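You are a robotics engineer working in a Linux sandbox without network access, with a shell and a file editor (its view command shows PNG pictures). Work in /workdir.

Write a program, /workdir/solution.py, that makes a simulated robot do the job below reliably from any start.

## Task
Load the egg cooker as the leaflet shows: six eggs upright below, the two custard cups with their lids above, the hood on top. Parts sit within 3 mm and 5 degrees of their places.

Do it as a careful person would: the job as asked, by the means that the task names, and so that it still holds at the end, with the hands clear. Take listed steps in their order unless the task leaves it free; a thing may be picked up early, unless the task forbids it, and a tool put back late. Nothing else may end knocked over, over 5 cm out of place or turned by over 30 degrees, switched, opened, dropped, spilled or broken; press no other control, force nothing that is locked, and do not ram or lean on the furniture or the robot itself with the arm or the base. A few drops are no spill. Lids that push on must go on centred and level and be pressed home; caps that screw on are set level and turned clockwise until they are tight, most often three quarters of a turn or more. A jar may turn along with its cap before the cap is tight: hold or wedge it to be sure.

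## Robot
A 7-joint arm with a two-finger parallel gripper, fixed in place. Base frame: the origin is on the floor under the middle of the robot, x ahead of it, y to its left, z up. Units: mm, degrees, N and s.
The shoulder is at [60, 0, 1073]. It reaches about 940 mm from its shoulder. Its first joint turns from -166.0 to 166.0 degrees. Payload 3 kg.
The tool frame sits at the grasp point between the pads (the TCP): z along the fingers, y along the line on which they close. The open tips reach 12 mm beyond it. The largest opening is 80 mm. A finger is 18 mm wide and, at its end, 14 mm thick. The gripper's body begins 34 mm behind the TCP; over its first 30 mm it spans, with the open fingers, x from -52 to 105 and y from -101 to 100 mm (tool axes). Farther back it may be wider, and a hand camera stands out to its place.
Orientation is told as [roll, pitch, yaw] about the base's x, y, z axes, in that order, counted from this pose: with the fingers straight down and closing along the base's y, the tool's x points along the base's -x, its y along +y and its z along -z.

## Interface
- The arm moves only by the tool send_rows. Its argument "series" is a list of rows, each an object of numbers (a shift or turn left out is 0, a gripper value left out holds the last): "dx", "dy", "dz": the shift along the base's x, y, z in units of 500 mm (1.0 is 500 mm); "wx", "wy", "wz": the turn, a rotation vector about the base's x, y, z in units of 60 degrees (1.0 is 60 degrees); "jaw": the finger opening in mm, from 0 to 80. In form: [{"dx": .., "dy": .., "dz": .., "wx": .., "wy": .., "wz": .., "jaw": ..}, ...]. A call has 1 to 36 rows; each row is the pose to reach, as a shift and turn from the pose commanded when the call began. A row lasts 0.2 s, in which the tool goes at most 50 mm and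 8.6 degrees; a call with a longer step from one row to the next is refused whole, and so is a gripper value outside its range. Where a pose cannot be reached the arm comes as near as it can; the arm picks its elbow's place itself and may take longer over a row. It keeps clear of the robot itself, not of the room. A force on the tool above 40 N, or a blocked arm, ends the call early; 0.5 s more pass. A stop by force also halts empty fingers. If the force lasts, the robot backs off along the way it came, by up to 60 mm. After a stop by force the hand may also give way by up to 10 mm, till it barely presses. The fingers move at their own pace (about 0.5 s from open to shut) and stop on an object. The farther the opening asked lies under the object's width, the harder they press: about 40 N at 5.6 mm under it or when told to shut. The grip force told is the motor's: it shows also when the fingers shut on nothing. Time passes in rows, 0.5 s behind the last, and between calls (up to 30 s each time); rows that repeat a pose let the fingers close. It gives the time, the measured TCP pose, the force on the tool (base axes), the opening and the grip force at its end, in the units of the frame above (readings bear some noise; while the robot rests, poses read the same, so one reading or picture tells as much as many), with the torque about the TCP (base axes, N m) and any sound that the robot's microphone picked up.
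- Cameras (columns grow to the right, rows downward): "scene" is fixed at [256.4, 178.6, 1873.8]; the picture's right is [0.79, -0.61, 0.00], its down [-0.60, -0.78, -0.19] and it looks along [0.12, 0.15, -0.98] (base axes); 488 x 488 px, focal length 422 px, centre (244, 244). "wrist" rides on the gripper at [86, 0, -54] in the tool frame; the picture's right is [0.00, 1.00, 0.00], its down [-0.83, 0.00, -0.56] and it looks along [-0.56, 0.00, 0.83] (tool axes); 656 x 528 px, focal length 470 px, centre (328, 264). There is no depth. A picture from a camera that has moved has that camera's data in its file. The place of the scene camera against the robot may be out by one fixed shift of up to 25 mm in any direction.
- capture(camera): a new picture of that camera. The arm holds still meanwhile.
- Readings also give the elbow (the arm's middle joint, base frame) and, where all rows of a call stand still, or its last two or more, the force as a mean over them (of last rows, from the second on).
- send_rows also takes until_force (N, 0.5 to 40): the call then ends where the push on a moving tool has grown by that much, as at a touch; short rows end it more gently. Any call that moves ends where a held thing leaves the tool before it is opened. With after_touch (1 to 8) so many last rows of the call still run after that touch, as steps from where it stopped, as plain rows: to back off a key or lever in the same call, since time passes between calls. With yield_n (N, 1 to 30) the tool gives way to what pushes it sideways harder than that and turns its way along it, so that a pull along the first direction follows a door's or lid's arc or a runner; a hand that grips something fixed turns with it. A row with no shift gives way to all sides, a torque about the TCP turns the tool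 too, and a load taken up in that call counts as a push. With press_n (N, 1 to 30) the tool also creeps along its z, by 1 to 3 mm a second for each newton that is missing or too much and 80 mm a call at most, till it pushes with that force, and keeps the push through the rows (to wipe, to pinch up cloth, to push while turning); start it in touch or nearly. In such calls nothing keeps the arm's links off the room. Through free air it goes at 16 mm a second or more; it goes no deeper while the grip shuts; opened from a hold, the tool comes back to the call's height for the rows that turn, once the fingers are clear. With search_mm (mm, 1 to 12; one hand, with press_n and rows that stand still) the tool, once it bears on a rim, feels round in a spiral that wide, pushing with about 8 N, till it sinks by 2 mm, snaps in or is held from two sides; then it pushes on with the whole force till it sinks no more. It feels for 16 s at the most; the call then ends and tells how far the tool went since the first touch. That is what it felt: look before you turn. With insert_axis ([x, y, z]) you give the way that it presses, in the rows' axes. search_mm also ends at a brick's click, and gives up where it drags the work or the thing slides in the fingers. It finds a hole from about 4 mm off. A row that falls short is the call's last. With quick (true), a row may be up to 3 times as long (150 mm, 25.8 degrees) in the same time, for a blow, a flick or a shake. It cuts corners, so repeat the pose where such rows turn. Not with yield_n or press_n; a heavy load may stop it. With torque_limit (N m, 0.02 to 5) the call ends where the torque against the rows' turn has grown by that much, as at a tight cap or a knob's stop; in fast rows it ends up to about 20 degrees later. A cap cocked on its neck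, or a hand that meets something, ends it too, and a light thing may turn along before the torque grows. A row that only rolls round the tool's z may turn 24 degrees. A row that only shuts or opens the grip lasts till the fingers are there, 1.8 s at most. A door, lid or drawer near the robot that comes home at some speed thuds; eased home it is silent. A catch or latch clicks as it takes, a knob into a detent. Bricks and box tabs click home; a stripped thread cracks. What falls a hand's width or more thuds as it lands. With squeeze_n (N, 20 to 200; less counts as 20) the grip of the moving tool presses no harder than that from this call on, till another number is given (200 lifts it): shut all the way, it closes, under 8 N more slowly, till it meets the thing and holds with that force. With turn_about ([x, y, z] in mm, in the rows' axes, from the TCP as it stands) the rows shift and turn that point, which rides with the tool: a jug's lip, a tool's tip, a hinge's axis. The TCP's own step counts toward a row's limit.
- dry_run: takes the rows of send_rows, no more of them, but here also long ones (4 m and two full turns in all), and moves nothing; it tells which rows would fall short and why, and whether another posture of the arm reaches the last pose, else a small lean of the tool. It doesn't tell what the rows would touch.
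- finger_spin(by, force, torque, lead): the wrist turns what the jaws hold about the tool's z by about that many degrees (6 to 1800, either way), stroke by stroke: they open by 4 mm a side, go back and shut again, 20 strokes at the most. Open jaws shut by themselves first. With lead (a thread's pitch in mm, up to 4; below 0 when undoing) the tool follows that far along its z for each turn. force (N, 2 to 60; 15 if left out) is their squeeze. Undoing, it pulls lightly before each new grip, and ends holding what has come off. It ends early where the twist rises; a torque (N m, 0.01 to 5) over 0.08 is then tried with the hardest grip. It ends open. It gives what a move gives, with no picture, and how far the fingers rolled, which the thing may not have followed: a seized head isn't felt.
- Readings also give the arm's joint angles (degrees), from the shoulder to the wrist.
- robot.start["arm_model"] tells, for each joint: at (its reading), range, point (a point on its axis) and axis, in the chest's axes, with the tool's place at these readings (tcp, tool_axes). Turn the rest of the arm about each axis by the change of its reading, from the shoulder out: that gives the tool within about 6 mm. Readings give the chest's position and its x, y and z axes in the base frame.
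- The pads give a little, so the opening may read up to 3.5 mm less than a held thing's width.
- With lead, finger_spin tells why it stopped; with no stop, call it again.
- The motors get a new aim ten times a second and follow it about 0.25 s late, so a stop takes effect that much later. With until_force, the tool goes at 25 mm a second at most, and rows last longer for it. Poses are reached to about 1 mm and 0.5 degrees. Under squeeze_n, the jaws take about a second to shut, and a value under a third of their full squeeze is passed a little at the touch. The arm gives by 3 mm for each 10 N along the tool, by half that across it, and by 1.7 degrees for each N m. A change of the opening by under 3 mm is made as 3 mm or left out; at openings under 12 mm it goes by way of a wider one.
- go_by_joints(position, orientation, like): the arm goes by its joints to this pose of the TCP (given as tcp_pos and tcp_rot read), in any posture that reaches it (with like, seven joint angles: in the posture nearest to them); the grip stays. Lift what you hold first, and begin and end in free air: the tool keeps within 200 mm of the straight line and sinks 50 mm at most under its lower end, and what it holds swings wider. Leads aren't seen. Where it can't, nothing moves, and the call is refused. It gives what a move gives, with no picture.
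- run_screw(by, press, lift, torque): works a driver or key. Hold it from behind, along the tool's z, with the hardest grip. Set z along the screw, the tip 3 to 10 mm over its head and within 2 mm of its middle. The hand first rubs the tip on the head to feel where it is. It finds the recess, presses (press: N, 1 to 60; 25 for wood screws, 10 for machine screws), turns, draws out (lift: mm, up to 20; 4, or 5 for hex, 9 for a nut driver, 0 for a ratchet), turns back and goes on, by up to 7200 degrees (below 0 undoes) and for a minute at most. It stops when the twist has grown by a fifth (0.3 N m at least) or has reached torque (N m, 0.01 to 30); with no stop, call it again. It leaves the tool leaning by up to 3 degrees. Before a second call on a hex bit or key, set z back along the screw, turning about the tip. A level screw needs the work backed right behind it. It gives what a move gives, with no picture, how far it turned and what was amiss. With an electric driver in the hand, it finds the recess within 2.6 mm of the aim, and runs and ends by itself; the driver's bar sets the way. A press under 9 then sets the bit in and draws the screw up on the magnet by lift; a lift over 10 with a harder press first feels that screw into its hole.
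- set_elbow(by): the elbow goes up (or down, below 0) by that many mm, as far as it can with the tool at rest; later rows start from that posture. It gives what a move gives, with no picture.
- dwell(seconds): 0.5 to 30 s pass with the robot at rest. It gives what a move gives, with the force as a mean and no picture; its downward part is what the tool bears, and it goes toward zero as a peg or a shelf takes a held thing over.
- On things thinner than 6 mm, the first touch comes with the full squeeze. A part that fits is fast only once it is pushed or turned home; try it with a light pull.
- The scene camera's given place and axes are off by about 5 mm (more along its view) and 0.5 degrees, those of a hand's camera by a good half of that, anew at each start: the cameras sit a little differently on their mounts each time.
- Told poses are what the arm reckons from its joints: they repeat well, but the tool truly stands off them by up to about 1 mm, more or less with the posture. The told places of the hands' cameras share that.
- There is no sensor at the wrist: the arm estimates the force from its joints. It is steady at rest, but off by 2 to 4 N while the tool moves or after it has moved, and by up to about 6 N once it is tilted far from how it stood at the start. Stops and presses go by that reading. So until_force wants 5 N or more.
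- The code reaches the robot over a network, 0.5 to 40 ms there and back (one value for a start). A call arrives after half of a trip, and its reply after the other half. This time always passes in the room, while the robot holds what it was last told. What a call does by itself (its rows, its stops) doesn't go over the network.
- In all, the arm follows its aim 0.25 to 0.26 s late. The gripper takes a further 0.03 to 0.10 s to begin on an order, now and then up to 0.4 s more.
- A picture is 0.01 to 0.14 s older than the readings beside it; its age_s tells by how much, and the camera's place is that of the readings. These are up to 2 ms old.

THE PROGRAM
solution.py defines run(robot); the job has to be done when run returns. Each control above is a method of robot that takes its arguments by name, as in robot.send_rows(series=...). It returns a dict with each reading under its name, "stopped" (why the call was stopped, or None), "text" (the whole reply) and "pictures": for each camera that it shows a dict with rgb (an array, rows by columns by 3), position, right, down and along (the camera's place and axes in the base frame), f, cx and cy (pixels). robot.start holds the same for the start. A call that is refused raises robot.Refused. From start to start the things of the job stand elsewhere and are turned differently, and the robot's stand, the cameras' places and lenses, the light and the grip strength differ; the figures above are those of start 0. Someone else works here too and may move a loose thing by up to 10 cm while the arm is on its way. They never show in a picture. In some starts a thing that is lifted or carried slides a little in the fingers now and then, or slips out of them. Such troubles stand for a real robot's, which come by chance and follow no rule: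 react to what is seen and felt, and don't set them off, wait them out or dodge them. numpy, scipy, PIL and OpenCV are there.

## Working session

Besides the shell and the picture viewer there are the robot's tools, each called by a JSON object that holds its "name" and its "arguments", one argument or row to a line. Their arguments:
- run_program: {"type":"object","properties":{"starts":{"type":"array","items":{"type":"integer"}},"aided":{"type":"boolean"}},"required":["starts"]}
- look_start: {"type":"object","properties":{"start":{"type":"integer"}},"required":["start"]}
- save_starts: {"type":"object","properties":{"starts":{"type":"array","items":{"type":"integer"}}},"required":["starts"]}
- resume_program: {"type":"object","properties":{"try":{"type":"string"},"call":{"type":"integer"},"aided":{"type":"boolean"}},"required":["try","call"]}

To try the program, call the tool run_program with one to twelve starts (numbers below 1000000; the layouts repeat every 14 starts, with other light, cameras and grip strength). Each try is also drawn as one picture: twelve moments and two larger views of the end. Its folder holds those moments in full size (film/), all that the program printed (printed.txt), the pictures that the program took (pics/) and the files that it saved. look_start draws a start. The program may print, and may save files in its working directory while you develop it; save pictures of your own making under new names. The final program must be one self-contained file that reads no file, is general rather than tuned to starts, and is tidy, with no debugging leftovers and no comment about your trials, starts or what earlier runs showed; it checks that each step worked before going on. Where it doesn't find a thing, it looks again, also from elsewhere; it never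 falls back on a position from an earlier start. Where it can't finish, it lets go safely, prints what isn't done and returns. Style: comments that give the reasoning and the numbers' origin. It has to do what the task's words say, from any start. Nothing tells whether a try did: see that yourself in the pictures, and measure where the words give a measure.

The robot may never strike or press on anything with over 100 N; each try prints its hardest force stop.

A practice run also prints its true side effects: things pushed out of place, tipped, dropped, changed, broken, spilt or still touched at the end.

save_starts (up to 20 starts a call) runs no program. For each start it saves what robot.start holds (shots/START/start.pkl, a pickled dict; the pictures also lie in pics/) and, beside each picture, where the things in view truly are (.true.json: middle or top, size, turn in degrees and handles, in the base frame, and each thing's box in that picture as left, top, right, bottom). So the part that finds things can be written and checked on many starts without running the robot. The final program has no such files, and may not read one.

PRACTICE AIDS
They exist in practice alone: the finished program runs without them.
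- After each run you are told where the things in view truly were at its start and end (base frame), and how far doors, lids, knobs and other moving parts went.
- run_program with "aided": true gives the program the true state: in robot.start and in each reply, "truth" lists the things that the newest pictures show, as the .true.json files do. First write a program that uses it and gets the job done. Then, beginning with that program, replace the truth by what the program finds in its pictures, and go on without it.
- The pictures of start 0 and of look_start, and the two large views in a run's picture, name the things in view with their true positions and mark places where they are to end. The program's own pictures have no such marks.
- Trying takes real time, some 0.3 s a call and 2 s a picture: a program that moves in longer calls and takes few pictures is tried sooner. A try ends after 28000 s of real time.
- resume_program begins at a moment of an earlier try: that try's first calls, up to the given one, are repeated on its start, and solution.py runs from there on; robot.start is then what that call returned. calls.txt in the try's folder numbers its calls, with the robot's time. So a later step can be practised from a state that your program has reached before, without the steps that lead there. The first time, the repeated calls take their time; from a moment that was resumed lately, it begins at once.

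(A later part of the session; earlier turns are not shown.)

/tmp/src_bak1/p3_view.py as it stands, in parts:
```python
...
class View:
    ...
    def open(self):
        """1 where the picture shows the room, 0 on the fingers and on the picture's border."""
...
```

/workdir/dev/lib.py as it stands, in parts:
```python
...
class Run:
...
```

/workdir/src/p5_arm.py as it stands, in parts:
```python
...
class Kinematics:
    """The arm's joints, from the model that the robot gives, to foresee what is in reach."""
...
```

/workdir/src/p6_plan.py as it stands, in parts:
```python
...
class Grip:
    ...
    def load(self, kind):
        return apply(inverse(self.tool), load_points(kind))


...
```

```bash
cd /workdir && sed -n 331,700p src/p7_job.py; cat dev/hook.py dev/sum.sh
```

```text
            self.inspect(thing)
        elif thing.moves > 1:  # by now the others of its kind are out of the way
            self.make_room(thing)

    def free_hand(self):
        """What the hand still holds goes back to where it came from, or else straight down."""
        thing, grip = self.held
        self.arm.set_gap(0)
        if self.arm.gap < 1.5:  # it has slipped out, and lies somewhere below
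            thing.pose = pose((*self.arm.tool[:2, 3], thing.pose[2, 3]), thing.pose[:3, :3])
            thing.lost, self.held = True, None
            return
        try:
            self.put([thing.pose], grip.tool)
        except Trouble:
            if self.held:
                self.arm.feel(raised(self.arm.tool, self.table.floor - self.arm.tool[2, 3]), 4.0, 7.0)
                thing.pose = self.arm.tool @ inverse(grip.tool)
                self.let_go()

    def withdraw(self):
        """Takes the empty hand up and away, and gives the arm a fresh posture."""
        try:
            if self.held:
                self.free_hand()
            self.rise(60)
            self.overlook(heading(self.arm.tool[:3, 3] - self.shoulder))
        except Trouble as trouble:
            print(trouble)

    def undone(self):
        return [kind for kind in ORDER if len(self.table.all(kind, loaded=True)) < COUNTS[kind]]

    def step(self):
        """Works on the first kind of part that is not loaded yet.  Tells whether there is still hope for it."""
        if not self.calibrated:
            self.get_bearings()
        kind = self.undone()[0]
        for other in self.undone():
            if other == kind and kind in self.table.missing() or any(thing.lost for thing in self.table.all(other)):
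                self.search(other)
        waiting = [thing for thing in self.table.all(kind, loaded=False) if not thing.lost and thing.moves < PATIENCE]
        if waiting:
            self.advance(min(waiting, key=lambda thing: (thing.moves, tilt(thing.pose) > 20)))
        return bool(waiting)


def run(robot):
    job = Job(robot)
    for _ in range(3 * PATIENCE):  # setbacks in all
        try:
            while job.undone() and job.step():
                pass
            break
        except Trouble as trouble:
            print(trouble)
        finally:
            job.withdraw()
    print("not loaded: " + ", ".join(job.undone()) if job.undone() else "the cooker is loaded")


# ---- development logging
import pickle, time, traceback
LOG=[]; TRUTH={}
KINDS={'egg rack':'rack','egg':'egg','steam collar':'collar','cup shelf':'shelf','custard cup':'cup','cup lid':'lid','steam hood':'hood'}
SIZE=dict(rack=42,egg=56,collar=63,shelf=36,cup=40,lid=26,hood=91)
np.set_printoptions(precision=1,suppress=True,linewidth=200)
NOTES=open('notes.txt','w')
def note(*a): print(f'[{len([l for l in LOG if l[0] not in ("state","view")])}|p{Spy.pics}]',*a,file=NOTES,flush=True)
class Spy:
    pics=0
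    def __init__(s,r): s.r=r; s.start=r.start; s.Refused=r.Refused; s.truth=[]
    def __getattr__(s,n):
        def call(**k):
            try: r=getattr(s.r,n)(**k)
            except s.r.Refused as e: note('REFUSED',n,str(e)[:200]); raise
            if n=='capture': Spy.pics+=1; s.truth=r.get('truth',[])
            LOG.append((n,k,{a:b for a,b in r.items() if a!='pictures'}))
            if r.get('stopped') and 'as much as was asked' not in r['stopped']: note('  STOP:',str(r['stopped'])[:60],r['tcp_pos'],r['force'],'gap',r['finger_gap'])
            return r
        return call
def versus(job,kind,frame):
    if kind not in SIZE: return ''
    c=apply(frame,(0,0,SIZE[kind]/2)); T=[t for t in job.robot.truth if KINDS.get(t['name'])==kind]
    if not T: return ''
    t=min(T,key=lambda t:np.linalg.norm(c-t['centre']))
    return f"true-est {np.array(t['centre'])-c} tilt {t['tilt']}/{tilt(frame):.1f}"+('' if kind in SMALL else f" dyaw {wrap(t['yaw']-heading(frame[:,0]),180):.1f}")
def after(cls,name,fn):
    old=getattr(cls,name)
    def new(self,*a,**k):
        try: r=old(self,*a,**k)
        except Trouble as e:
            if not hasattr(e,'seen'): e.seen=1; note('TROUBLE in',name,e); state(self)
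            raise
        fn(self,r,*a,**k); return r
    setattr(cls,name,new)
LAST=[None]; _ft=fit_together
def fit_together(*a,**k):
    r=_ft(*a,**k); LAST[0]=r[0]; return r
_loc=locate
def locate(*a,**k):
    r=_loc(*a,**k); LAST[0]=r; return r
def sc(): return 'sc '+' '.join('%.2f/%d'%(a/max(b,1),b) for a,b in zip(LAST[0].agree,LAST[0].sought))
def state(j): LOG.append(('state',{},dict(things=[(t.kind,t.pose.copy(),t.loaded,t.lost,t.moves) for t in j.table.things],bay=j.bay,floor=j.table.floor,pics=Spy.pics,tool=j.arm.tool,joints=j.arm.joints)))
after(Job,'snap',lambda j,v:LOG.append(('view',{},dict(n=Spy.pics,tool=j.arm.tool,gap=j.arm.gap,cooker=v.cooker,truth=j.robot.truth,held=j.held and (j.held[0].kind,j.held[1].tool)))))
after(Job,'get_bearings',lambda j,r:(note('bearings fix',j.eye.fix[:3,3],'floor %.1f'%j.table.floor,'missing',j.table.missing()),state(j)))
after(Job,'study',lambda j,r,t:(note('study',t.kind,t.middle,'tilt %.0f'%tilt(t.pose),versus(j,t.kind,t.pose)),state(j)))
after(Job,'pick',lambda j,r,t,g,v:note(' pick',sc(),'stance',j.arm.stance[3:],'gap %.1f/%.1f'%(j.arm.gap,g.width),'q3 %.0f'%j.arm.joints[2]))
_lg=Job.let_go
def let_go(j):
    t,g=j.held; f=j.arm.tool@inverse(g.tool); note(' drop off-seat',middle(t.kind,f)-t.middle,'stance',j.arm.stance[3:],'force',j.arm.force,'gap %.1f'%j.arm.gap); _lg(j)
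Job.let_go=let_go
_ap=Job.appraise
def appraise(j,t,r,v):
    p=r.pose.copy(); s=j.nearest_seat(t); _ap(j,t,r,v)
    if distance(s,p)<40: note(' check',t.kind,t.loaded,'off',middle(t.kind,p)-middle(t.kind,s),'%.1f'%misfit(t.kind,p,s)[2],versus(j,t.kind,p),'| free %.2f'%r.score,'' if t.kind=='egg' else 'seated %.2f'%LAST[0].score,'' if t.kind=='egg' or not t.loaded else versus(j,t.kind,t.pose))
Job.appraise=appraise
_in=Job.inspect
def inspect(j,t):
    L=j.table.all('egg',True); _in(j,t); state(j)
    for e in L:
        if not e.loaded: note(' UNLOADED egg',e.middle,'%.1f'%tilt(e.pose),versus(j,'egg',e.pose))
Job.inspect=inspect
after(Job,'search',lambda j,r,k:(note('SEARCH',k,'missing',j.table.missing()),state(j)))
_pl=Job.plan
def plan(j,t,d,*l):
    t0=time.process_time(); r=_pl(j,t,d,*l); i=r and [x is r[1] for x in d].index(True)
    if r is None or i or time.process_time()-t0>8: note(' plan',t.kind,[x.kind for x in l],'choice',i,'of',len(d),'%.0fs'%(time.process_time()-t0))
    return r
Job.plan=plan
for _n in('put','advance','inspect','step','make_room','free_hand','overlook'): after(Job,_n,lambda *a,**k:None)
_init=Job.__init__; JOB=[]
def init(j,r): _init(j,r); JOB.append(j)
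Job.__init__=init
_run=run
def run(robot):
    t0=time.process_time()
    try: _run(Spy(robot))
    except Exception: note(traceback.format_exc()[-900:]); print('CRASH')
    note('cpu %.0f'%(time.process_time()-t0),'MB',__import__('resource').getrusage(0).ru_maxrss//1024,'undone',JOB[0].undone(),'clock',[l[2].get('clock') for l in LOG if l[0]=='send_rows'][-1:]); pickle.dump(dict(log=LOG,fix=JOB[0].eye.fix,cast=JOB[0].eye.cast,model={k:v for k,v in robot.start.items() if k!='pictures'}),open('log.pkl','wb'))
# summary of the notable lines of a batch
for d in /workdir/runs/$1_start*; do echo "== $(basename $d)"; grep -v -e "] study" -e "  pick sc" -e "drop off" -e "True off" -e "choice 1 of" -e "TROUBLE in put the arm was stopped" -e "bearings.*missing \[\]" $d/notes.txt | sed 's/; the commande.* \[\([0-9]\)/ [\1/' | cut -c1-${2:-170}; done
```

```bash
cd /workdir && cat src/p3_view.py
```

```text
# ----------------------------------------------------------------------------------------------
# Pictures, and fitting outlines to them
# ----------------------------------------------------------------------------------------------

@dataclass
class Eye:
    """What all pictures of the hand camera share: the error of its mount and its colour cast."""
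    fix: np.ndarray = field(default_factory=pose)
    cast: np.ndarray = field(default_factory=lambda: np.zeros(3))  # in warmth, hue and light

    def balance(self, views):
        """Takes the cast from the wooden table top, by far the largest warm thing in view."""
        colours = np.vstack([np.dstack(view.logs)[::6, ::6].reshape(-1, 3) for view in views])
        warm = np.percentile(colours[:, 0], 95)
        wood = (np.abs(colours[:, 0] - warm + 0.05) < 0.13) & (np.abs(colours[:, 1]) < 0.1)
        self.cast = np.median(colours[wood], axis=0) - (0.5, 0, 0)


class View:
    """One picture, with its colours split into channels that each make one material stand out.

    The channels are logarithms of colour ratios, so shade and exposure drop out of them.  Against
    white plastic, wood and egg shell have a warmth of 0.5, custard 0.9 and the blue glaze -0.65.
    The hue is what is left of green once warmth is taken out: 0 for white, grey and wood, 0.45 for
    the green plastic, 0.23 for custard and -0.04 for egg shell.
    """

    def __init__(self, picture, tool, gap, eye):
        # The camera's place is taken from the tool's reading, so that seeing and moving share its error.
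        axes = np.column_stack([picture["right"], picture["down"], picture["along"]])
        self.told = pose((tool @ CAMERA_MOUNT)[:3, 3], spin(spin_of(axes)))
        self.eye = eye
        self.cooker = None  # its pose, once it is known
        self.focal = picture["f"]
        self.middle = np.array([picture["cx"], picture["cy"]]) - 0.5
        self.rgb = cv2.GaussianBlur(picture["rgb"].astype(np.int16) * 64, (0, 0), 0.6)  # in 64ths of a level
        self.size = np.array(self.rgb.shape[1::-1])
        self.open = np.zeros(self.rgb.shape[:2], np.uint8)  # 255 on the room, 0 on the fingers and the picture's border
        self.open[3:-3, 3:-3] = 255
        for side in (-1, 1):
            corners = [(x, side * (gap / 2 + y), z) for x in (-11, 11) for y, z in FINGER_OUTLINE]
            pixels, _ = self.project(corners, CAMERA_MOUNT @ eye.fix)
            cv2.fillConvexPoly(self.open, cv2.convexHull(pixels.astype(np.int32)), 0)

    @property
    def camera(self):
        return self.told @ self.eye.fix

    def project(self, points, camera=None):
        """Pixels and depths."""
        local = apply(inverse(self.camera if camera is None else camera), points)
        depth = np.maximum(local[..., 2], 1e-3)
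        return local[..., :2] / depth[..., None] * self.focal + self.middle, depth

    def on_level(self, pixels, z):
        """Where the rays through these pixels meet the height z."""
        pixels = (np.asarray(pixels, float) - self.middle) / self.focal
        rays = np.concatenate([pixels, np.ones_like(pixels[..., :1])], axis=-1) @ self.camera[:3, :3].T
        return self.camera[:3, 3] + rays * (z - self.camera[2, 3]) / np.minimum(rays[..., 2:], -1e-3)

    def sample(self, image, pixels):
        pixels = np.asarray(pixels, np.float32)
        grid = pixels.reshape(-1, pixels.shape[-2], 2)
        return cv2.remap(image, grid, None, cv2.INTER_LINEAR).reshape(pixels.shape[:-1] + image.shape[2:])

    def shows(self, points):
        """Which of these points lie in the picture and not behind a finger."""
        pixels, _ = self.project(np.atleast_2d(points))
        return self.sample(self.open, np.clip(pixels, -1, self.size)) > 252

    @lru_cache(maxsize=36)  # all channels of all pictures would fill hundreds of megabytes
    def channel(self, name):
        return getattr(self, name)

    @property
    @lru_cache(maxsize=1)
    def logs(self):
        colours = self.rgb / np.float32(64) + 2
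        red, green, blue = np.log(colours).transpose(2, 0, 1)
        return red - blue, green - red + 0.42 * (red - blue), np.log(colours @ np.full(3, 1 / 3, np.float32))

    @property
    def warmth(self):
        return self.logs[0] - np.float32(self.eye.cast[0])

    @property
    def hue(self):
        return self.logs[1] - np.float32(self.eye.cast[1])

    @property
    def light(self):
        """0 on the table top, about -0.7 on the board and 0.6 on white plastic."""
        return self.logs[2] - np.float32(self.eye.cast[2])

    # Each of the following rises by about 1 from the surroundings to the material named.

    @property
    def white(self):
        return np.clip(np.minimum((0.45 - self.warmth) / 0.25, (self.light + 0.45) / 0.7), 0, 1)

    @property
    def dark(self):
        return -cv2.GaussianBlur(self.light, (0, 0), 0.6) / 0.35

    @property
    def socket(self):
        """The tray's holes, which are darker than the board, or eggs in their place."""
        return np.maximum(self.shell, np.clip((-0.72 - self.light) / 0.22, 0, 1))

    @property
    def green(self):
        return np.clip((self.hue - 0.6 * np.maximum(self.warmth - 0.5, 0)) / 0.4, 0, 1.2)

    @property
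    def blue(self):
        return np.clip(-self.warmth / 0.45, -0.15, 1)

    @property
    def custard(self):
        return np.clip(np.minimum(self.warmth / 0.7, self.hue / 0.15), 0, 1)

    @property
    def shell(self):
        """Wood in the shade has nearly the egg's hue, but it is darker and less warm.

        Within the cooker's rim there is no wood, but the green tab tints the eggs, so more hue is allowed there.
        """
        redness = 0.04 * np.clip(self.light, -0.4, 0.4) + 0.08 * (self.warmth - 0.5) - self.hue
        if self.cooker is not None:
            pixels, depth = self.project(apply(self.cooker, rectangle(104, 72)[0] + (0, 0, 60)))
            if depth.min() > 10:
                redness += 0.1 * cv2.fillConvexPoly(np.zeros_like(redness), cv2.convexHull(pixels.astype(np.int32)), 1)
        return np.clip(np.minimum(self.warmth / 0.4, (cv2.GaussianBlur(redness, (0, 0), 1.0) - 0.005) / 0.03), 0, 1)

    @property
    def glass(self):
        """The clear parts grey the wood behind them, add a trace of green to the board, and cool what is white."""
        on_wood = np.clip(self.warmth / 0.3, 0, 1)
        coolest = np.where(self.light > 0, np.float32(-0.15), np.float32(0.1))
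        return (1 - on_wood) * self.hue / 0.03 - np.maximum(self.warmth, coolest) / 0.12

    @property
    def streak(self):
        """Narrow bands of more glass than beside them, such as the collar's ledge."""
        glass = cv2.GaussianBlur(self.glass, (0, 0), 1.0)
        width = 15
        disc = cv2.getStructuringElement(cv2.MORPH_ELLIPSE, (width, width))
        plain = cv2.erode(((self.warmth > -0.15) & (self.hue < 0.09)).astype(np.float32), np.ones((7, 7)))
        return np.clip(cv2.morphologyEx(glass, cv2.MORPH_TOPHAT, disc), 0, 1) * plain


@dataclass
class Marks:
    """The edges found in one picture: for each, a point of the part and its line in the picture."""
    points: np.ndarray
    lines: np.ndarray  # (a, b, c): a camera point (x, y, z) is (a x + b y) / z + c pixels off the line
    weights: np.ndarray
    sought: int

    def misses(self, part_in_camera):
        local = apply(part_in_camera, self.points)
        return (self.lines * local).sum(axis=1) / local[:, 2]


def find_edges(view, edge, frame, reach):
    """Searches across one outline of a part, up to `reach` mm either way, for a drop in its channel."""
    points = apply(frame, edge.points)
    shown = view.shows(points)
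    pixels, depth = view.project(points[shown])
    if not len(pixels):
        return Marks(np.zeros((0, 3)), np.zeros((0, 3)), np.zeros(0), 0)
    across = unit((edge.normals[shown] @ frame[:3, :3].T @ view.camera[:3, :3])[:, :2])
    span = float(np.clip(reach * view.focal / np.median(depth), 2.0, 45.0))
    offsets = np.arange(-np.ceil(span) - 4, np.ceil(span) + 4.1, 0.5)
    spots = pixels[:, None] + offsets[:, None] * across[:, None]
    along = across[:, None, ::-1] * (1, -1)

    def drops(image):
        """The fall over 3 pixels, which spans the blur of the softest lens."""
        profile = np.mean([view.sample(image, spots + shift * along)
                           for shift in np.arange(-edge.smear, edge.smear + 0.1, 1.5)], axis=0)
        return profile[:, :-6] - profile[:, 6:]

    free = view.sample(view.open, spots) > 252
    drop, offsets = drops(view.channel(edge.channel)), offsets[3:-3]
    peak = (drop[:, 5:-5] >= np.maximum(drop[:, 4:-6], drop[:, 6:-4])) & free[:, 4:-12] & free[:, 12:-4]
    merit = np.where(peak, np.minimum(drop[:, 5:-5], 0.8) * np.exp(-0.5 * (offsets[5:-5] / span) ** 2), 0)
    each, best = np.arange(len(pixels)), merit.argmax(axis=1) + 5
    strength = drop[each, best] * (merit.max(axis=1) > 0)
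    if edge.channel != "glass":
        # Colour ratios put an edge too far toward its darker side, so it is placed by the colours themselves.
        colours = drops(view.rgb)
        drop = (colours * unit(colours[each, best])[:, None]).sum(axis=2)
        best = best - 4 + drop[each[:, None], best[:, None] + np.arange(-4, 5)].argmax(axis=1)
    before, here, after = (drop[each, best + step] for step in (-1, 0, 1))
    offset = offsets[best] + 0.25 * np.clip((after - before) / np.maximum(2 * here - before - after, 1e-3), -1, 1)
    found = pixels + offset[:, None] * across
    lines = np.column_stack([view.focal * across, ((view.middle - found) * across).sum(axis=1)])
    good = strength > 0.18
    return Marks(edge.points[shown][good], lines[good], np.minimum(strength[good] / 0.6, 1), len(pixels))


def measure(view, kind, frame, reach):
    eye = apply(inverse(frame), view.camera[:3, 3])
    parts = [find_edges(view, edge, frame, reach) for edge in OUTLINES[kind](eye) if len(edge.points)]
    return Marks(*(np.concatenate([getattr(part, name) for part in parts]) for name in ("points", "lines", "weights")),
                 sum(part.sought for part in parts))


@dataclass
class Fit:
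    pose: np.ndarray
    agree: np.ndarray  # per view: how many points of the outline have a clear edge within a pixel or so
    sought: np.ndarray  # per view: how many are in the picture

    @property
    def score(self):
        return self.agree.sum() / max(self.sought.sum(), 25)


def fit_together(kinds, guesses, views, reach, doubt, calibrate=False):
    """The poses that lay the parts' outlines on the pictures' edges, by robust least squares.

    `reach` is how far off the guesses may be, and `doubt` how firmly they are held where the
    pictures say little: mm along, then degrees about, the axes of the frame that the views are in.
    Each view may slip by 0.3 mm, as the arm's told pose errs a little differently from place to
    place.  With `calibrate`, the camera's mount is corrected too; it is told to some 4 mm and 0.4 degrees.
    """
    def offset(frame, guess, pivot):
        return np.r_[apply(frame, pivot) - apply(guess, pivot), np.radians(spin_of(frame[:3, :3] @ guess[:3, :3].T))]

    eye, frames = views[0].eye, list(guesses)
    pivots = [(0, 0, MIDDLE[kind]) for kind in kinds]
    slips = np.zeros((len(views), 3))
    stiffness = 1 / np.r_[np.full(3, 4.0), np.radians(np.full(3, 0.4)), np.full(slips.size, 0.3),
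                          np.tile(np.r_[doubt[:3], np.radians(doubt[3:])], len(kinds))] ** 2
    first_part = 6 + slips.size
    free = slice(0 if calibrate else 6, None)
    for span in [reach, *(span for span in (12.0, 8.0, 5.0, 3.0, 2.0) if span <= reach), 1.2, 1.2]:
        found = [[measure(view, kind, frame, span) for view in views] for kind, frame in zip(kinds, frames)]
        agree = np.zeros((len(kinds), len(views)))
        for _ in range(4):
            drift = np.r_[offset(eye.fix, pose(), (0, 0, 0)), slips.ravel(), *map(offset, frames, guesses, pivots)]
            system, pull = np.diag(stiffness), -stiffness * drift
            for part, index in np.ndindex(agree.shape):
                camera, marks = views[index].camera, found[part][index]
                points = apply(frames[part], marks.points)
                local = apply(inverse(camera), points) + slips[index]
                slope = marks.lines / local[:, 2:]
                miss = (slope * local).sum(axis=1)
                shift = slope @ camera[:3, :3].T
                rows = np.hstack([-slope, np.cross(slope, local), slope,
                                  shift, np.cross(points - apply(frames[part], pivots[part]), shift)])
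                pixel = views[index].focal / local[:, 2]  # pixels to the mm
                weights = marks.weights / (1 + (miss / np.maximum(0.3 * span * pixel, 0.6)) ** 2) ** 2
                columns = np.r_[0:6, 6 + 3 * index + np.arange(3), first_part + 6 * part + np.arange(6)]
                system[np.ix_(columns, columns)] += rows.T @ (rows * weights[:, None])
                pull[columns] -= rows.T @ (weights * miss)
                agree[part, index] = marks.weights @ np.exp(-0.5 * (miss / np.maximum(0.35 * pixel, 0.7)) ** 2)
            change = np.zeros(len(pull))
            change[free] = np.linalg.solve(system[free, free], pull[free])
            eye.fix = eye.fix @ pose(change[:3], spin(np.degrees(change[3:6])))
            slips += change[6:first_part].reshape(-1, 3)
            for part, step in enumerate(change[first_part:].reshape(-1, 6)):
                middle, turn = apply(frames[part], pivots[part]), spin(np.degrees(step[3:]))
                frames[part] = pose(middle + step[:3] - turn @ middle, turn) @ frames[part]
    return [Fit(frame, counts, np.array([marks.sought for marks in each]))
            for frame, counts, each in zip(frames, agree, found)]


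def fit(kind, guess, views, reach, doubt):
    return fit_together([kind], [guess], views, reach, doubt)[0]
```

```bash
cd /workdir && cat src/p4_search.py; cat dev/lib.py dev/ed.py; ls runs | tail -15; df -h /workdir | tail -1
```

```text
# ----------------------------------------------------------------------------------------------
# Finding things: a stencil is slid over a plan view, and its best places are tried by a fit
# ----------------------------------------------------------------------------------------------

CELL = 3.0  # mm to a cell of a plan view


def beyond_box(x, y, half_x, half_y):
    """How far points lie outside a rectangle (below 0 inside it)."""
    return np.maximum(np.abs(x) - half_x, np.abs(y) - half_y)


def from_holes(x, y):
    return np.min([np.hypot(x - hole_x, y - hole_y) for hole_x, hole_y in RACK_HOLES], axis=0)


def band(offset, width, margin):
    """Material where `offset` is within `width` of 0, and none for `margin` farther on both sides."""
    return np.abs(offset) < width, np.abs(offset) < width + margin


def patch(offset, margin):
    """Material where `offset` is below 0, and none for `margin` round it."""
    return offset < 0, offset < margin


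def leaflet_corners(x, y):
    """The two corners of its foot; a straight edge alone could be the table's."""
    return beyond_box(x, y - 10, LEAFLET_HALF, 10) < 0, beyond_box(np.abs(x) - LEAFLET_HALF + 20, y - 4, 60, 16) < 0


@dataclass
class Stencil:
    channel: str
    height: float  # of the feature, over the thing's underside
    shape: callable  # (x, y) -> where the channel is high, and where it counts at all
    radius: float
    period: float  # the turn after which it looks the same; 0 if it is round
    least: float  # contrast that is worth a fit


STENCILS = dict(
    cooker=Stencil("green", 58, lambda x, y: band(beyond_box(x, y, 104.5, 72.5), 4, 8), 150, 180, 0.2),
    rack=Stencil("white", PLATE, lambda x, y: patch(np.maximum(beyond_box(x, y, 95, 63), HOLE_RADIUS - from_holes(x, y)), 18),
                 140, 180, 0.4),
    shelf=Stencil("white", PLATE, lambda x, y: patch(beyond_box(x, y, 97, 65), 8), 135, 180, 0.4),
    hood=Stencil("green", 82, lambda x, y: patch(beyond_box(x, y, 26, 8), 14), 48, 180, 0.4),
    leaflet=Stencil("white", 0, leaflet_corners, 255, 360, 0.3),
    tray=Stencil("socket", 22, lambda x, y: patch(from_holes(x, y) - HOLE_RADIUS, 14), 105, 180, 0.35),
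    cup=Stencil("custard", 34, lambda x, y: patch(np.hypot(x, y) - 22, 12), 36, 0, 0.3),
    lid=Stencil("blue", 6, lambda x, y: patch(np.hypot(x, y) - 27, 9), 39, 0, 0.2),
    egg=Stencil("shell", 24, lambda x, y: patch(np.hypot(x, y) - 21, 14), 36, 0, 0.25),
    collar=Stencil("streak", 51, lambda x, y: band(beyond_box(x, y, 95, 63), 4, 8), 140, 180, 0.1),
)


def plan_view(views, channel, z):
    """A channel laid out on the level z, as a mean over the views, and the place of its first cell."""
    spots = np.vstack([view.on_level([(0, 0), view.size * (1, 0), view.size * (0, 1), view.size], z) for view in views])
    places = np.array([view.camera[:3, 3] for view in views])
    low = np.maximum(spots.min(axis=0), places.min(axis=0) - 600)
    high = np.minimum(spots.max(axis=0), places.max(axis=0) + 600)
    points = np.dstack(np.meshgrid(np.arange(low[0], high[0], CELL), np.arange(low[1], high[1], CELL), z))
    total, weight = 0, 1e-6
    for view in views:
        pixels, depth = view.project(points)
        pixels = np.clip(pixels, -2, view.size + 1)
        steepness = unit(view.camera[:3, 3] - points)[..., 2]
        share = view.sample(view.open, pixels) / 255 * steepness ** 6
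        total += share * view.sample(cv2.GaussianBlur(view.channel(channel), (0, 0), 1.0), pixels)
        weight += share
    return np.where(weight > 0.01, total / weight, np.nan).astype(np.float32), points[0, 0]


def mean_under(plan, mask):
    return cv2.filter2D(plan, -1, mask / mask.sum(), borderType=cv2.BORDER_REPLICATE)


def likely_places(kind, views, floor, most):
    """The best few places for a thing that stands at the height `floor`."""
    stencil = STENCILS[kind]
    plan, corner = plan_view(views, stencil.channel, floor + stencil.height)
    low, high = np.nan_to_num(plan, nan=0.25), np.nan_to_num(plan, nan=0.6)  # what is unseen speaks against a place
    cells = np.ceil(stencil.radius / CELL)
    x, y = np.meshgrid(*[np.arange(-cells, cells + 1) * CELL] * 2)
    yaws = np.arange(0, stencil.period, 4.0) if stencil.period else np.zeros(1)
    best, best_yaw = np.zeros_like(low), np.zeros_like(low)
    for yaw in yaws:
        cos, sin = np.cos(np.radians(yaw)), np.sin(np.radians(yaw))
        inside, counts = stencil.shape(cos * x + sin * y, cos * y - sin * x)
        contrast = mean_under(low, counts & inside) - mean_under(high, counts & ~inside)
        best_yaw[contrast > best] = yaw
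        best = np.maximum(best, contrast)
    for _ in range(most):
        _, contrast, _, (column, row) = cv2.minMaxLoc(best)
        if contrast < stencil.least:
            return
        yield flat(corner[0] + column * CELL, corner[1] + row * CELL, floor, best_yaw[row, column])
        cv2.circle(best, (column, row), int(30 / CELL), 0, -1)


def middle(kind, frame):
    return apply(frame, (0, 0, MIDDLE[kind]))


def egg_at(waist, toward, tipped):
    """An egg whose narrow end is tipped from upright toward a heading."""
    return pose(waist, spin((0, 0, toward)) @ spin((0, tipped, 0))) @ flat(z=-EGG_WAIST)


# How far each thing may lean where it stands: the board's edge is a step of 8 mm.
LEANS = dict(cooker=0.3, tray=0.1, leaflet=0.1, rack=2, shelf=2, collar=3, hood=3, cup=5, lid=15, egg=30)


def locate(kind, guess, views, reach):
    """The best fit near a guess, from the views that show that place."""
    views = [view for view in views if view.shows(middle(kind, guess))[0]]
    if not views:
        return Fit(guess, np.zeros(1), np.zeros(1))
    doubt = (reach, reach, reach / 2, LEANS[kind], LEANS[kind], 30 if kind == "egg" else 5)
    best = fit(kind, guess, views, reach, doubt)
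    if kind == "egg":
        # It may stand or lie any way.  Its ends differ little, least of all from above, so it takes
        # clear evidence to change its attitude, and more to believe that it stands on its narrow end.
        def merit(result):
            return result.score - 0.12 * (tilt(result.pose) > 145)

        waist = middle(kind, best.pose)
        for other in [egg_at(waist, 0, 0), *(egg_at(waist, toward, 90) for toward in (0, 60, 120)), None]:
            other = best.pose @ pose((0, 0, EGG_LENGTH), spin((180, 0, 0))) if other is None else other
            rival = fit(kind, other, views, 5.0, doubt)
            best = rival if merit(rival) > merit(best) + 0.03 else best
        best.pose = egg_at(middle(kind, best.pose), heading(best.pose[:3, 2]), tilt(best.pose))
    elif kind == "collar" and best.score < 0.5:
        # Its faint edges lie close together, so a fit can settle on the wrong ones.
        nudges = [change for side in (-1, 1) for change in
                  (flat(z=4 * side), pose(axes=spin((3 * side, 0, 0))), pose(axes=spin((0, 2 * side, 0))))]
        best = max([best, *(fit(kind, guess @ nudge, views, 3.0, doubt) for nudge in nudges)], key=lambda rival: rival.score)
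    return best


@dataclass(eq=False)
class Thing:
    kind: str
    pose: np.ndarray
    loaded: bool = False  # seen in its place in the cooker
    lost: bool = False  # no longer where the pose says
    moves: int = 0  # how often it has been worked on

    @property
    def middle(self):
        return middle(self.kind, self.pose)


# What is to be found, in the order of search, and the share of an outline that must show to believe it.
COUNTS = dict(cooker=1, leaflet=1, rack=1, shelf=1, hood=1, tray=1, cup=2, lid=2, egg=6, collar=1)
LEAST_SCORE = dict(cooker=0.5, leaflet=0.45, rack=0.6, shelf=0.6, hood=0.35, tray=0.0, cup=0.4, lid=0.45, egg=0.35, collar=0.35)
SMALL = ("egg", "cup", "lid")


class Table:
    """What is known of the things on the table."""

    def __init__(self):
        self.things = []
        self.floor = 748.0  # the board's top; a first guess, till the cooker has been measured

    def all(self, kind, loaded=None):
        return [thing for thing in self.things if thing.kind == kind and loaded in (None, thing.loaded)]

    def one(self, kind):
        return self.all(kind)[0]

    def present(self):
        return [thing for thing in self.things if not thing.lost]

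    def missing(self):
        return [kind for kind, count in COUNTS.items() if sum(thing.kind == kind for thing in self.present()) < count]

    def taken(self, kind, frame, others):
        """Whether another thing is where this one would be; that also rules out the leaflet's drawings."""
        spot = middle(kind, frame)
        for other in others:
            x, y, _ = apply(inverse(other.pose), spot)
            if other.kind == "leaflet":
                inside = y > 0 and abs(x) < LEAFLET_HALF + 0.3 * y
            elif other.kind in SMALL:
                inside = kind in SMALL and np.linalg.norm(spot - other.middle) < (36 if kind == other.kind else 24)
            else:  # a small thing may lie on a large one, and the large ones stack in the cooker
                inside = kind not in SMALL and frame[2, 3] < self.floor + 30 and beyond_box(x, y, 95, 63) < 20
            if inside:
                return True
        return False

    def update(self, views, kinds=tuple(COUNTS), level=None):
        """Refits the loose things in view, and searches for those that are missing or not where they were.

        They are sought on the board, or at the given level.  Returns the fits of the things that were seen.
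        """
        seen, doubtful = {}, []
        for thing in self.things:
            if thing.loaded or thing.kind not in kinds:
                continue
            result = locate(thing.kind, thing.pose, views, 5.0)
            others = [other for other in self.present() if other is not thing and other.kind == thing.kind]
            if result.score > max(LEAST_SCORE[thing.kind], 0.25) and not self.taken(thing.kind, result.pose, others):
                thing.pose, thing.lost, seen[thing] = result.pose, False, result
            elif thing.lost or thing.kind != "tray" and any(view.shows(thing.middle)[0] for view in views):
                doubtful.append(thing)
        for kind in kinds:
            stale = [thing for thing in doubtful if thing.kind == kind]
            if not stale and kind not in self.missing():
                continue
            for guess in likely_places(kind, views, level or self.floor, COUNTS[kind] + 5):
                settled = [thing for thing in self.things if thing not in doubtful or thing in seen]
                if sum(thing.kind == kind for thing in settled) == COUNTS[kind]:
                    break
                if self.taken(kind, guess, settled):
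                    continue
                result = locate(kind, guess, views, 10.0)
                if result.score < LEAST_SCORE[kind] or self.taken(kind, result.pose, settled):
                    continue
                # Things are moved by 10 cm at most, so a stale one nearby is this one.
                near = [thing for thing in stale if thing not in seen and (thing.lost or distance(thing.pose, result.pose) < 140)]
                if not near and len(self.all(kind)) < COUNTS[kind]:
                    near = [Thing(kind, result.pose)]
                    self.things += near
                if near:
                    thing = min(near, key=lambda thing: distance(thing.pose, result.pose))
                    thing.pose, thing.lost, seen[thing] = result.pose, False, result
        return seen


import sys,os; sys.path.insert(0,'/workdir/dev')
from util import *
for _f in sorted(glob.glob('/workdir/src/p*.py')): exec(compile(open(_f).read(),_f,'exec'))
from types import SimpleNamespace as NS
KIND={'egg rack':'rack','egg':'egg','steam collar':'collar','cup shelf':'shelf','custard cup':'cup','cup lid':'lid','steam hood':'hood','egg cooker':'cooker'}
np.set_printoptions(precision=2,suppress=True,linewidth=200)
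def truepose(t):
    return flat(t['centre'][0],t['centre'][1],t['centre'][2]-t['size'][2]/2,t['yaw'])
def draw(view,kind,frame,img=None,col=(255,0,255),S=1):
    img=np.clip(view.rgb/64,0,255).astype(np.uint8) if img is None else img
    for e in OUTLINES[kind](apply(inverse(frame),view.camera[:3,3])):
        if len(e.points):
            for p in view.project(apply(frame,e.points))[0]:
                if np.abs(p).max()<3000: cv2.circle(img,tuple(np.round((p+.5)*S-.5).astype(int)),0 if S<2 else 1,col,-1)
    return img
def setcast(eye,views):
    w=np.concatenate([v.ratios[0][::6,::6].ravel() for v in views]); h=np.concatenate([v.ratios[1][::6,::6].ravel() for v in views])
    m=(w>.42)&(w<.9)&(abs(h)<.1); eye.cast=np.array([np.median(w[m])-.5,np.median(h[m])])
def prep(s,d):
    eye=Eye(); V=[View(o['pic'],o['tool'],o['gap'],eye) for o in d['out']]
    for v,o in zip(V,d['out']): v.tag=o['tag']
    eye.balance([v for v in V if v.tag=='fan'])
    ths=[NS(kind='cooker',pose=flat(*COOKER[s%14],748,-45)@flat(0,4))]+[NS(kind='shelf',pose=truepose(t)) for t in layout(s) if t['name']=='cup shelf']
    r=fit_together([t.kind for t in ths],[t.pose for t in ths],[v for v in V if v.tag=='cal'],6.,(10,10,10,1,1,10),True)
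    for t,f in zip(ths,r): t.pose=f.pose
    return eye,V,ths,r
class Run:
    def __init__(s,run):
        s.dir=glob.glob(f'/workdir/runs/{run}*')[0]; d=pickle.load(open(s.dir+'/log.pkl','rb')); s.log=d['log']; s.eye=Eye(d['fix'],d['cast']); s.start=d['model']
        s.files=sorted(glob.glob(s.dir+'/pics/*_wrist.png')); s.views={l[2]['n']:l[2] for l in s.log if l[0]=='view'}; s.states=[l[2] for l in s.log if l[0]=='state']
    def pic(s,n):
        f=s.files[n]; d=json.load(open(f[:-4]+'.json')); d['rgb']=np.array(Image.open(f).convert('RGB')); return d
    def view(s,n):
        o=s.views[n]; v=View(s.pic(n),o['tool'],o['gap'],s.eye); v.cooker=o['cooker']; v.truth=o['truth']; v.tool=o['tool']; v.held=o['held']; return v
    def state(s,n): return [x for x in s.states if x['pics']<=n][-1]
    def job(s,n):
        st=s.state(n); j=Job(NS(start=s.start)); j.eye=s.eye; j.table.floor=st['floor']; j.table.things=[Thing(*t) for t in st['things']]; j.bay=st.get('bay'); j.arm.tool=st['tool']; j.arm.joints=st['joints']; return j
def sub(f,a,b,n=1):
    f=f if '/' in f else __import__('glob').glob(f'/workdir/src/{f}_*.py')[0]
    s=open(f).read(); assert s.count(a)>=1,(f,a); open(f,'w').write(s.replace(a,b) if n==0 else s.replace(a,b,n))
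def between(f,a,b,new):
    f=f if '/' in f else __import__('glob').glob(f'/workdir/src/{f}_*.py')[0]
    s=open(f).read(); i=s.index(a); k=s.index(b,i) if b else len(s); open(f,'w').write(s[:i]+new+s[k:])
016_start151
016_start153
016_start156
016_start157
016_start2
017_start167
017_start168
017_start170
017_start171
017_start173
017_start174
017_start175
017_start177
017_start179
017_start180
/dev/vda        252G  4.2G   77G   6% /
```

```bash
cd /workdir && cat > dev/j1.py <<'E'
from lib import *
import glob
print(Run('017_start170').start['arm_model']['range'])
for d in sorted(glob.glob('/workdir/runs/01[567]_start*')):
    try: R=Run(os.path.basename(d)+'/../'+os.path.basename(d)) if False else None
    except: pass
    f=d+'/log.pkl'
    if not os.path.exists(f): continue
    L=pickle.load(open(f,'rb'))['log']
    J=np.array([l[2]['joint angles'] for l in L if 'joint angles' in l[2]])
    print(os.path.basename(d),'min',J.min(0).round(),'max',J.max(0).round(), 'j6<20:',(J[:,5]<20).sum())
L=Run('017_start170').log
for i,l in enumerate(L):
    if l[0]=='send_rows' and (l[2]['joint angles'][5]<25): print(i,np.round(l[2]['joint angles']),np.round(l[2]['tcp_pos']),np.round(l[2]['tcp_rot']),l[2]['stopped'] and l[2]['stopped'][:50])
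    if i>330: break
E
cd dev && python j1.py | cut -c1-220 | head -60
```

```text
[[-164.0, 164.0], [-99.0, 99.0], [-164.0, 164.0], [6.0, 174.0], [-164.0, 164.0], [-33.0, 179.0], [-209.0, 119.0]]
015_start12 min [ -10.  -39.  -40.   45.  -66.    2. -165.] max [101.  64.  28. 153.  72. 112. 111.] j6<20: 21
015_start145 min [ -13.  -28.  -20.   22.  -29.   12. -141.] max [ 97.  72.  41. 144.  37. 126.  96.] j6<20: 4
015_start146 min [-48. -18.  -8.  67.  -2.  67.  -1.] max [103.  23.   9. 130.   2. 112.  52.] j6<20: 0
015_start148 min [  -8.  -13.  -43.   48.  -58.  -21. -152.] max [104.  61.  44. 153.  72. 112. 106.] j6<20: 27
015_start2 min [-45. -31.  -7.  67.  -2.  69.  -1.] max [107.  23.  10. 142.   2. 112.  59.] j6<20: 0
015_start3 min [ -21.  -26.  -53.   44.  -73.   14. -145.] max [ 92.  74.  47. 146.  50. 112. 108.] j6<20: 14
016_start141 min [ -16.  -25.  -59.   56.  -64.    6. -150.] max [100.  56.  40. 168.  43. 112.  88.] j6<20: 33
016_start144 min [ -18.  -21.  -23.   45. -131.   -2. -135.] max [ 95.  59.  43. 154.  16. 112. 109.] j6<20: 28
016_start147 min [ -41.  -25.  -26.   54.  -50.    4. -148.] max [ 91.  59.  54. 166.  48. 112. 112.] j6<20: 25
016_start149 min [  -8.  -13.  -41.   42.  -34.   14. -146.] max [105.  67.  57. 147.  41. 112.  82.] j6<20: 5
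016_start150 min [  -2.   -9.  -35.   48.  -19.    6. -151.] max [111.  56.  22. 155.  39. 112. 111.] j6<20: 21
016_start153 min [  -5.  -30.  -35.   42.  -33.   22. -150.] max [110.  73.  33. 141.  31. 121. 104.] j6<20: 0
016_start156 min [ -84.  -55.  -51.   51.  -72.   -2. -156.] max [ 98.  58. 151. 166. 122. 112. 112.] j6<20: 51
016_start157 min [ -34.  -23.  -45.   46.  -58.  -16. -177.] max [ 95.  76.  48. 146.  90. 112.  96.] j6<20: 19
017_start167 min [ -10.  -20.  -34.   42.  -49.   15. -147.] max [109.  73.  51. 145.  38. 112. 100.] j6<20: 1
017_start168 min [ -35.  -37.  -39.   48.  -81.    6. -153.] max [106.  61.  58. 167.  63. 112. 112.] j6<20: 47
017_start170 min [-102.  -22.  -77.   67.  -43.  -33. -206.] max [102.  46.  99. 168. 165. 112.  88.] j6<20: 84
017_start171 min [ -30.  -14.  -47.   45.  -52.    5. -138.] max [101.  75.  44. 150.  59. 112. 114.] j6<20: 17
017_start173 min [ -20.   -9.  -28.   48.  -38.   21. -144.] max [ 96.  71.  41. 144.  30. 112.  96.] j6<20: 0
017_start174 min [ -42.  -24.  -13.   66.  -48.    7. -146.] max [ 86.  57.  68. 162. 111. 112. 104.] j6<20: 22
017_start175 min [ -48.  -26. -127.   54.  -50.    6. -150.] max [122.  62.  57. 166.  50. 112. 110.] j6<20: 29
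017_start177 min [ -27.  -22.  -44.   43.  -40.   -1. -148.] max [102.  70.  43. 147.  41. 112.  79.] j6<20: 13
017_start179 min [ -36.  -20.  -81.   65.  -40.   -4. -142.] max [110.  56.  61. 165.  50. 112. 110.] j6<20: 26
017_start180 min [ -52.  -11.  -71.   43.  -66.  -24. -175.] max [106.  62.  75. 154.  69. 112. 111.] j6<20: 41
40 [ 82.  -9. -37. 154. -12.  22.   9.] [361. 328. 932.] [  0. -11.  47.] None
61 [ 98.  28. -10. 132.  14.  21. -59.] [ 98. 515. 778.] [  0.   0. 135.] None
62 [ 98.  28. -10. 132.  13.  21. -59.] [ 98. 515. 778.] [  0.   0. 135.] None
63 [ 98.  26. -11. 133.  13.  23. -59.] [ 98. 514. 790.] [  0.   0. 135.] None
77 [ 71. -22. -77. 168. -14.  15. -69.] [406.  60. 867.] [  0. -18.  77.] None
86 [ 30.  -0. -14. 161. -34.  19. -82.] [417. 111. 848.] [  1.  11. 130.] None
89 [ 30.  -0. -14. 161. -32.  20. -84.] [418. 111. 849.] [  1.  10. 130.] None
90 [ 35.  16. -21. 157. -43.   6. -71.] [417. 111. 778.] [  1.  10. 129.] None
91 [ 35.  16. -21. 157. -43.   6. -71.] [417. 111. 778.] [  1.  10. 129.] None
92 [ 34.  13. -20. 158. -42.   8. -73.] [416. 111. 790.] [  1.  10. 129.] None
98 [ 65.   9. -14. 139. -28.  22.  70.] [394. 410. 906.] [ -0. -18.   8.] None
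101 [ 21.  10.  21. 138.  26.  24. -73.] [446. 366. 906.] [  0. -18.  92.] None
105 [  0.   1.   2. 154.  49.  18. -94.] [487.   0. 872.] [ -0. -18.  50.] None
112 [-12.  10.  16. 146.  -4.  24.  21.] [521.  40. 855.] [  1.  -1. -13.] None
116 [ -8.  22.  11. 143. -12.  16.  27.] [521.  40. 784.] [  0.  -0. -13.] None
117 [ -8.  22.  11. 143. -12.  16.  27.] [521.  40. 784.] [  0.  -0. -13.] None
118 [ -9.  20.  12. 144. -12.  17.  26.] [521.  40. 796.] [  0.  -0. -13.] None
124 [ 16.   0.  35. 150. -37.  21.  77.] [350. 366. 906.] [ -0. -18.   8.] None
127 [ 11.   1.  32. 148.  35.  22. -81.] [403. 322. 905.] [  0. -18.  92.] None
131 [ -3.  -4.  12. 160.  51.  18. -96.] [450.  41. 873.] [  0. -18.  57.] None
138 [-21.   5.  31. 153.  -2.  21. -56.] [477.  84. 855.] [-0. -2. 68.] None
141 [-20.   6.  30. 152.  -6.  23. -53.] [478.  83. 855.] [ 0. -1. 68.] None
142 [-14.  19.  20. 149. -26.  14. -38.] [477.  83. 784.] [ 0. -1. 68.] None
143 [-14.  19.  20. 149. -26.  14. -38.] [477.  83. 784.] [ 0. -1. 68.] None
144 [-16.  17.  22. 150. -23.  15. -40.] [477.  83. 796.] [ 0. -1. 68.] None
150 [  8.   1.  36. 149. -36.  21.  76.] [394. 329. 906.] [  0. -17.   0.] None
153 [  1.   2.  35. 148.  36.  22. -82.] [440. 278. 905.] [ -0. -18.  86.] None
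157 [  2.  26.  21. 122.  13.  23. -64.] [618. 250. 867.] [  0. -18.  73.] None
176 [ 49.  10.   8. 137. -35.  24.  74.] [351. 449. 906.] [ -0. -18.  14.] None
179 [ -3.  15.  50. 138.   8.  22. -60.] [408. 409. 905.] [  0. -18.  99.] None
183 [-41.  17.  24. 139.  25.  16. -75.] [ 563. -150.  855.] [  0. -18.  32.] None
197 [-79.  42.  67. 156. -23.   7. -69.] [477.  85. 839.] [  0. -35.  75.] None
198 [-69.  45.  56. 154. -25.   2. -72.] [478.  85. 797.] [ -0. -35.  75.] None
199 [-66.  46.  53. 153. -25.   0. -72.] [478.  84. 783.] [ -0. -35.  75.] stopped in row 18: the force on the tool changed b
200 [-66.  46.  52. 153. -25.  -0. -72.] [478.  84. 783.] [ -0. -35.  75.] None
```

```bash
cd /workdir && cat > dev/j1.py <<'E'
from lib import *
R=Run('017_start170'); L=R.log; K=Kinematics(R.start)
n=0; prev=None
for i,l in enumerate(L):
    if l[0] in('send_rows','set_elbow','go_by_joints') and i>178:
        j=np.array(l[2]['joint angles'])
        if prev is None or np.abs(j-prev).max()>8 or l[0]!='send_rows':
            print(i,l[0][:4],np.round(j).astype(int),np.round(l[2]['tcp_pos']).astype(int),np.round(l[2]['tcp_rot']).astype(int),'elb',np.round(l[2]['elbow']).astype(int),(l[2]['stopped'] or '')[:30]); n+=1
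        prev=j
    if n>60: break
E
cd dev && python j1.py | cut -c1-220; grep -n "TROUBLE" ../runs/017_start170/notes.txt | head -8; grep -a "set_elbow" -m3 ../runs/017_start170/calls.txt
```

```text
179 send [ -3  15  50 138   8  22 -60] [408 409 905] [  0 -18  99] elb [ 198   56 1364] 
183 send [-41  17  24 139  25  16 -75] [ 563 -150  855] [  0 -18  32] elb [ 205  -83 1353] 
186 send [-34  16  22 115   0  66  20] [ 589 -111  952] [  0  16 -33] elb [ 211  -66 1355] 
190 send [-32  34  21 108 -16  62   4] [ 606 -124  836] [ 0 20 -6] elb [ 279 -100 1294] 
194 send [-30  41  18 106 -18  55   4] [ 606 -124  766] [ 0 20 -5] elb [ 305 -110 1258] 
197 send [-79  42  67 156 -23   7 -69] [477  85 839] [  0 -35  75] elb [ 179 -217 1287] 
198 send [-69  45  56 154 -25   2 -72] [478  85 797] [  0 -35  75] elb [ 214 -214 1266] 
201 send [-80  42  68 156 -24   8 -69] [477  84 843] [  0 -35  75] elb [ 175 -216 1289] 
202 set_ [ -59   17   64  152   63   19 -132] [478  84 843] [  0 -35  75] elb [ 190  -71 1364] 
203 send [  27   10    2  141  141  -20 -102] [428  99 873] [  0 -18 -13] elb [ 178   64 1371] 
206 send [ -78   44   83  143  125  -24 -191] [443  31 862] [  0 -28  57] elb [ 187 -203 1295] 
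210 set_ [ -77   41   81  141  132  -22 -198] [442  31 862] [  0 -28  57] elb [ 188 -193 1303] 
211 send [ -60   45   59  115  126  -24 -174] [594 -88 843] [  0 -28  24] elb [ 249 -183 1267] 
214 set_ [ -57   43   54  113  135  -22 -182] [594 -88 843] [  0 -28  24] elb [ 252 -173 1273] 
216 send [ -64   41   64  112  137  -29 -184] [593 -88 904] [  0 -28  24] elb [ 229 -179 1288] 
217 send [ -62   31   57  107  164  -33 -206] [593 -88 965] [  0 -28  24] elb [ 216 -144 1321] 
219 set_ [ -62   31   57  107  164  -33 -206] [593 -88 964] [  0 -28  24] elb [ 216 -144 1321] 
222 set_ [ -62   30   58  107  164  -33 -206] [593 -88 970] [  0 -28  24] elb [ 213 -142 1324] 
225 set_ [ -63   30   59  107  164  -33 -206] [592 -88 975] [  0 -28  24] elb [ 211 -142 1326] 
228 set_ [ -64   29   60  108  165  -33 -206] [591 -88 980] [ -1 -29  24] elb [ 207 -140 1329] 
231 set_ [ -65   28   60  108  165  -33 -206] [591 -88 986] [ -1 -29  24] elb [ 203 -139 1332] 
234 set_ [ -66   28   61  108  165  -33 -206] [590 -87 990] [ -2 -29  25] elb [ 201 -137 1334] 
237 set_ [ -68   28   63  109  165  -33 -206] [589 -87 996] [ -2 -30  25] elb [ 196 -138 1336] 
240 set_ [ -68   27   64  109  165  -33 -206] [ 588  -87 1002] [ -2 -30  24] elb [ 193 -136 1339] 
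243 set_ [ -70   26   65  109  165  -33 -206] [ 588  -88 1006] [ -3 -30  25] elb [ 190 -134 1341] 
246 set_ [ -71   26   67  109  165  -32 -206] [ 587  -87 1011] [ -3 -31  25] elb [ 186 -135 1343] 
249 set_ [ -72   25   68  110  165  -33 -205] [ 586  -87 1016] [ -3 -31  25] elb [ 182 -133 1345] 
252 set_ [ -74   25   69  110  165  -33 -205] [ 585  -87 1022] [ -4 -32  25] elb [ 179 -131 1348] 
255 set_ [ -75   25   71  110  165  -33 -205] [ 584  -87 1027] [ -4 -32  25] elb [ 176 -131 1349] 
258 set_ [ -76   24   72  110  165  -33 -205] [ 583  -87 1032] [ -5 -32  25] elb [ 172 -128 1352] 
261 set_ [ -78   24   74  111  165  -33 -204] [ 583  -87 1037] [ -5 -33  25] elb [ 169 -129 1353] 
264 set_ [ -79   23   75  111  165  -32 -204] [ 582  -86 1042] [ -5 -33  25] elb [ 166 -126 1355] 
267 set_ [ -81   23   77  111  165  -32 -204] [ 581  -87 1047] [ -6 -34  25] elb [ 161 -127 1356] 
270 set_ [ -82   23   78  111  165  -33 -204] [ 580  -87 1052] [ -6 -34  25] elb [ 160 -127 1357] 
273 set_ [ -83   22   80  111  165  -33 -204] [ 580  -86 1057] [ -6 -34  25] elb [ 157 -123 1360] 
276 set_ [ -85   22   81  111  165  -33 -204] [ 578  -86 1061] [ -7 -34  25] elb [ 153 -122 1361] 
279 set_ [ -87   22   83  112  165  -33 -204] [ 578  -86 1066] [ -7 -35  26] elb [ 149 -122 1363] 
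282 set_ [ -88   22   85  112  165  -33 -204] [ 576  -86 1071] [ -7 -35  26] elb [ 146 -121 1364] 
285 set_ [ -90   21   86  112  165  -33 -203] [ 575  -86 1075] [ -8 -35  26] elb [ 143 -117 1366] 
288 set_ [ -92   21   89  112  165  -33 -203] [ 574  -86 1083] [ -8 -36  26] elb [ 138 -118 1368] 
291 set_ [ -94   21   91  112  165  -33 -203] [ 573  -85 1088] [ -9 -36  26] elb [ 135 -116 1369] 
294 set_ [ -96   20   93  113  165  -33 -202] [ 572  -84 1094] [ -9 -36  26] elb [ 131 -112 1371] 
297 set_ [ -98   20   95  113  165  -33 -202] [ 570  -84 1100] [-10 -36  26] elb [ 127 -110 1373] 
27:[155|p47] TROUBLE in study found no place to look from
28:[157|p47] TROUBLE in overlook the arm fell short of its aim
29:[158|p47] TROUBLE in study found no place to look from
30:[160|p47] TROUBLE in study found no place to look from
31:[162|p47] TROUBLE in study found no place to look from
32:[164|p47] TROUBLE in study found no place to look from
33:[166|p47] TROUBLE in study found no place to look from
34:[168|p47] TROUBLE in study found no place to look from
56 126.5 s set_elbow
147 346.1 s set_elbow
152 355.9 s set_elbow
```

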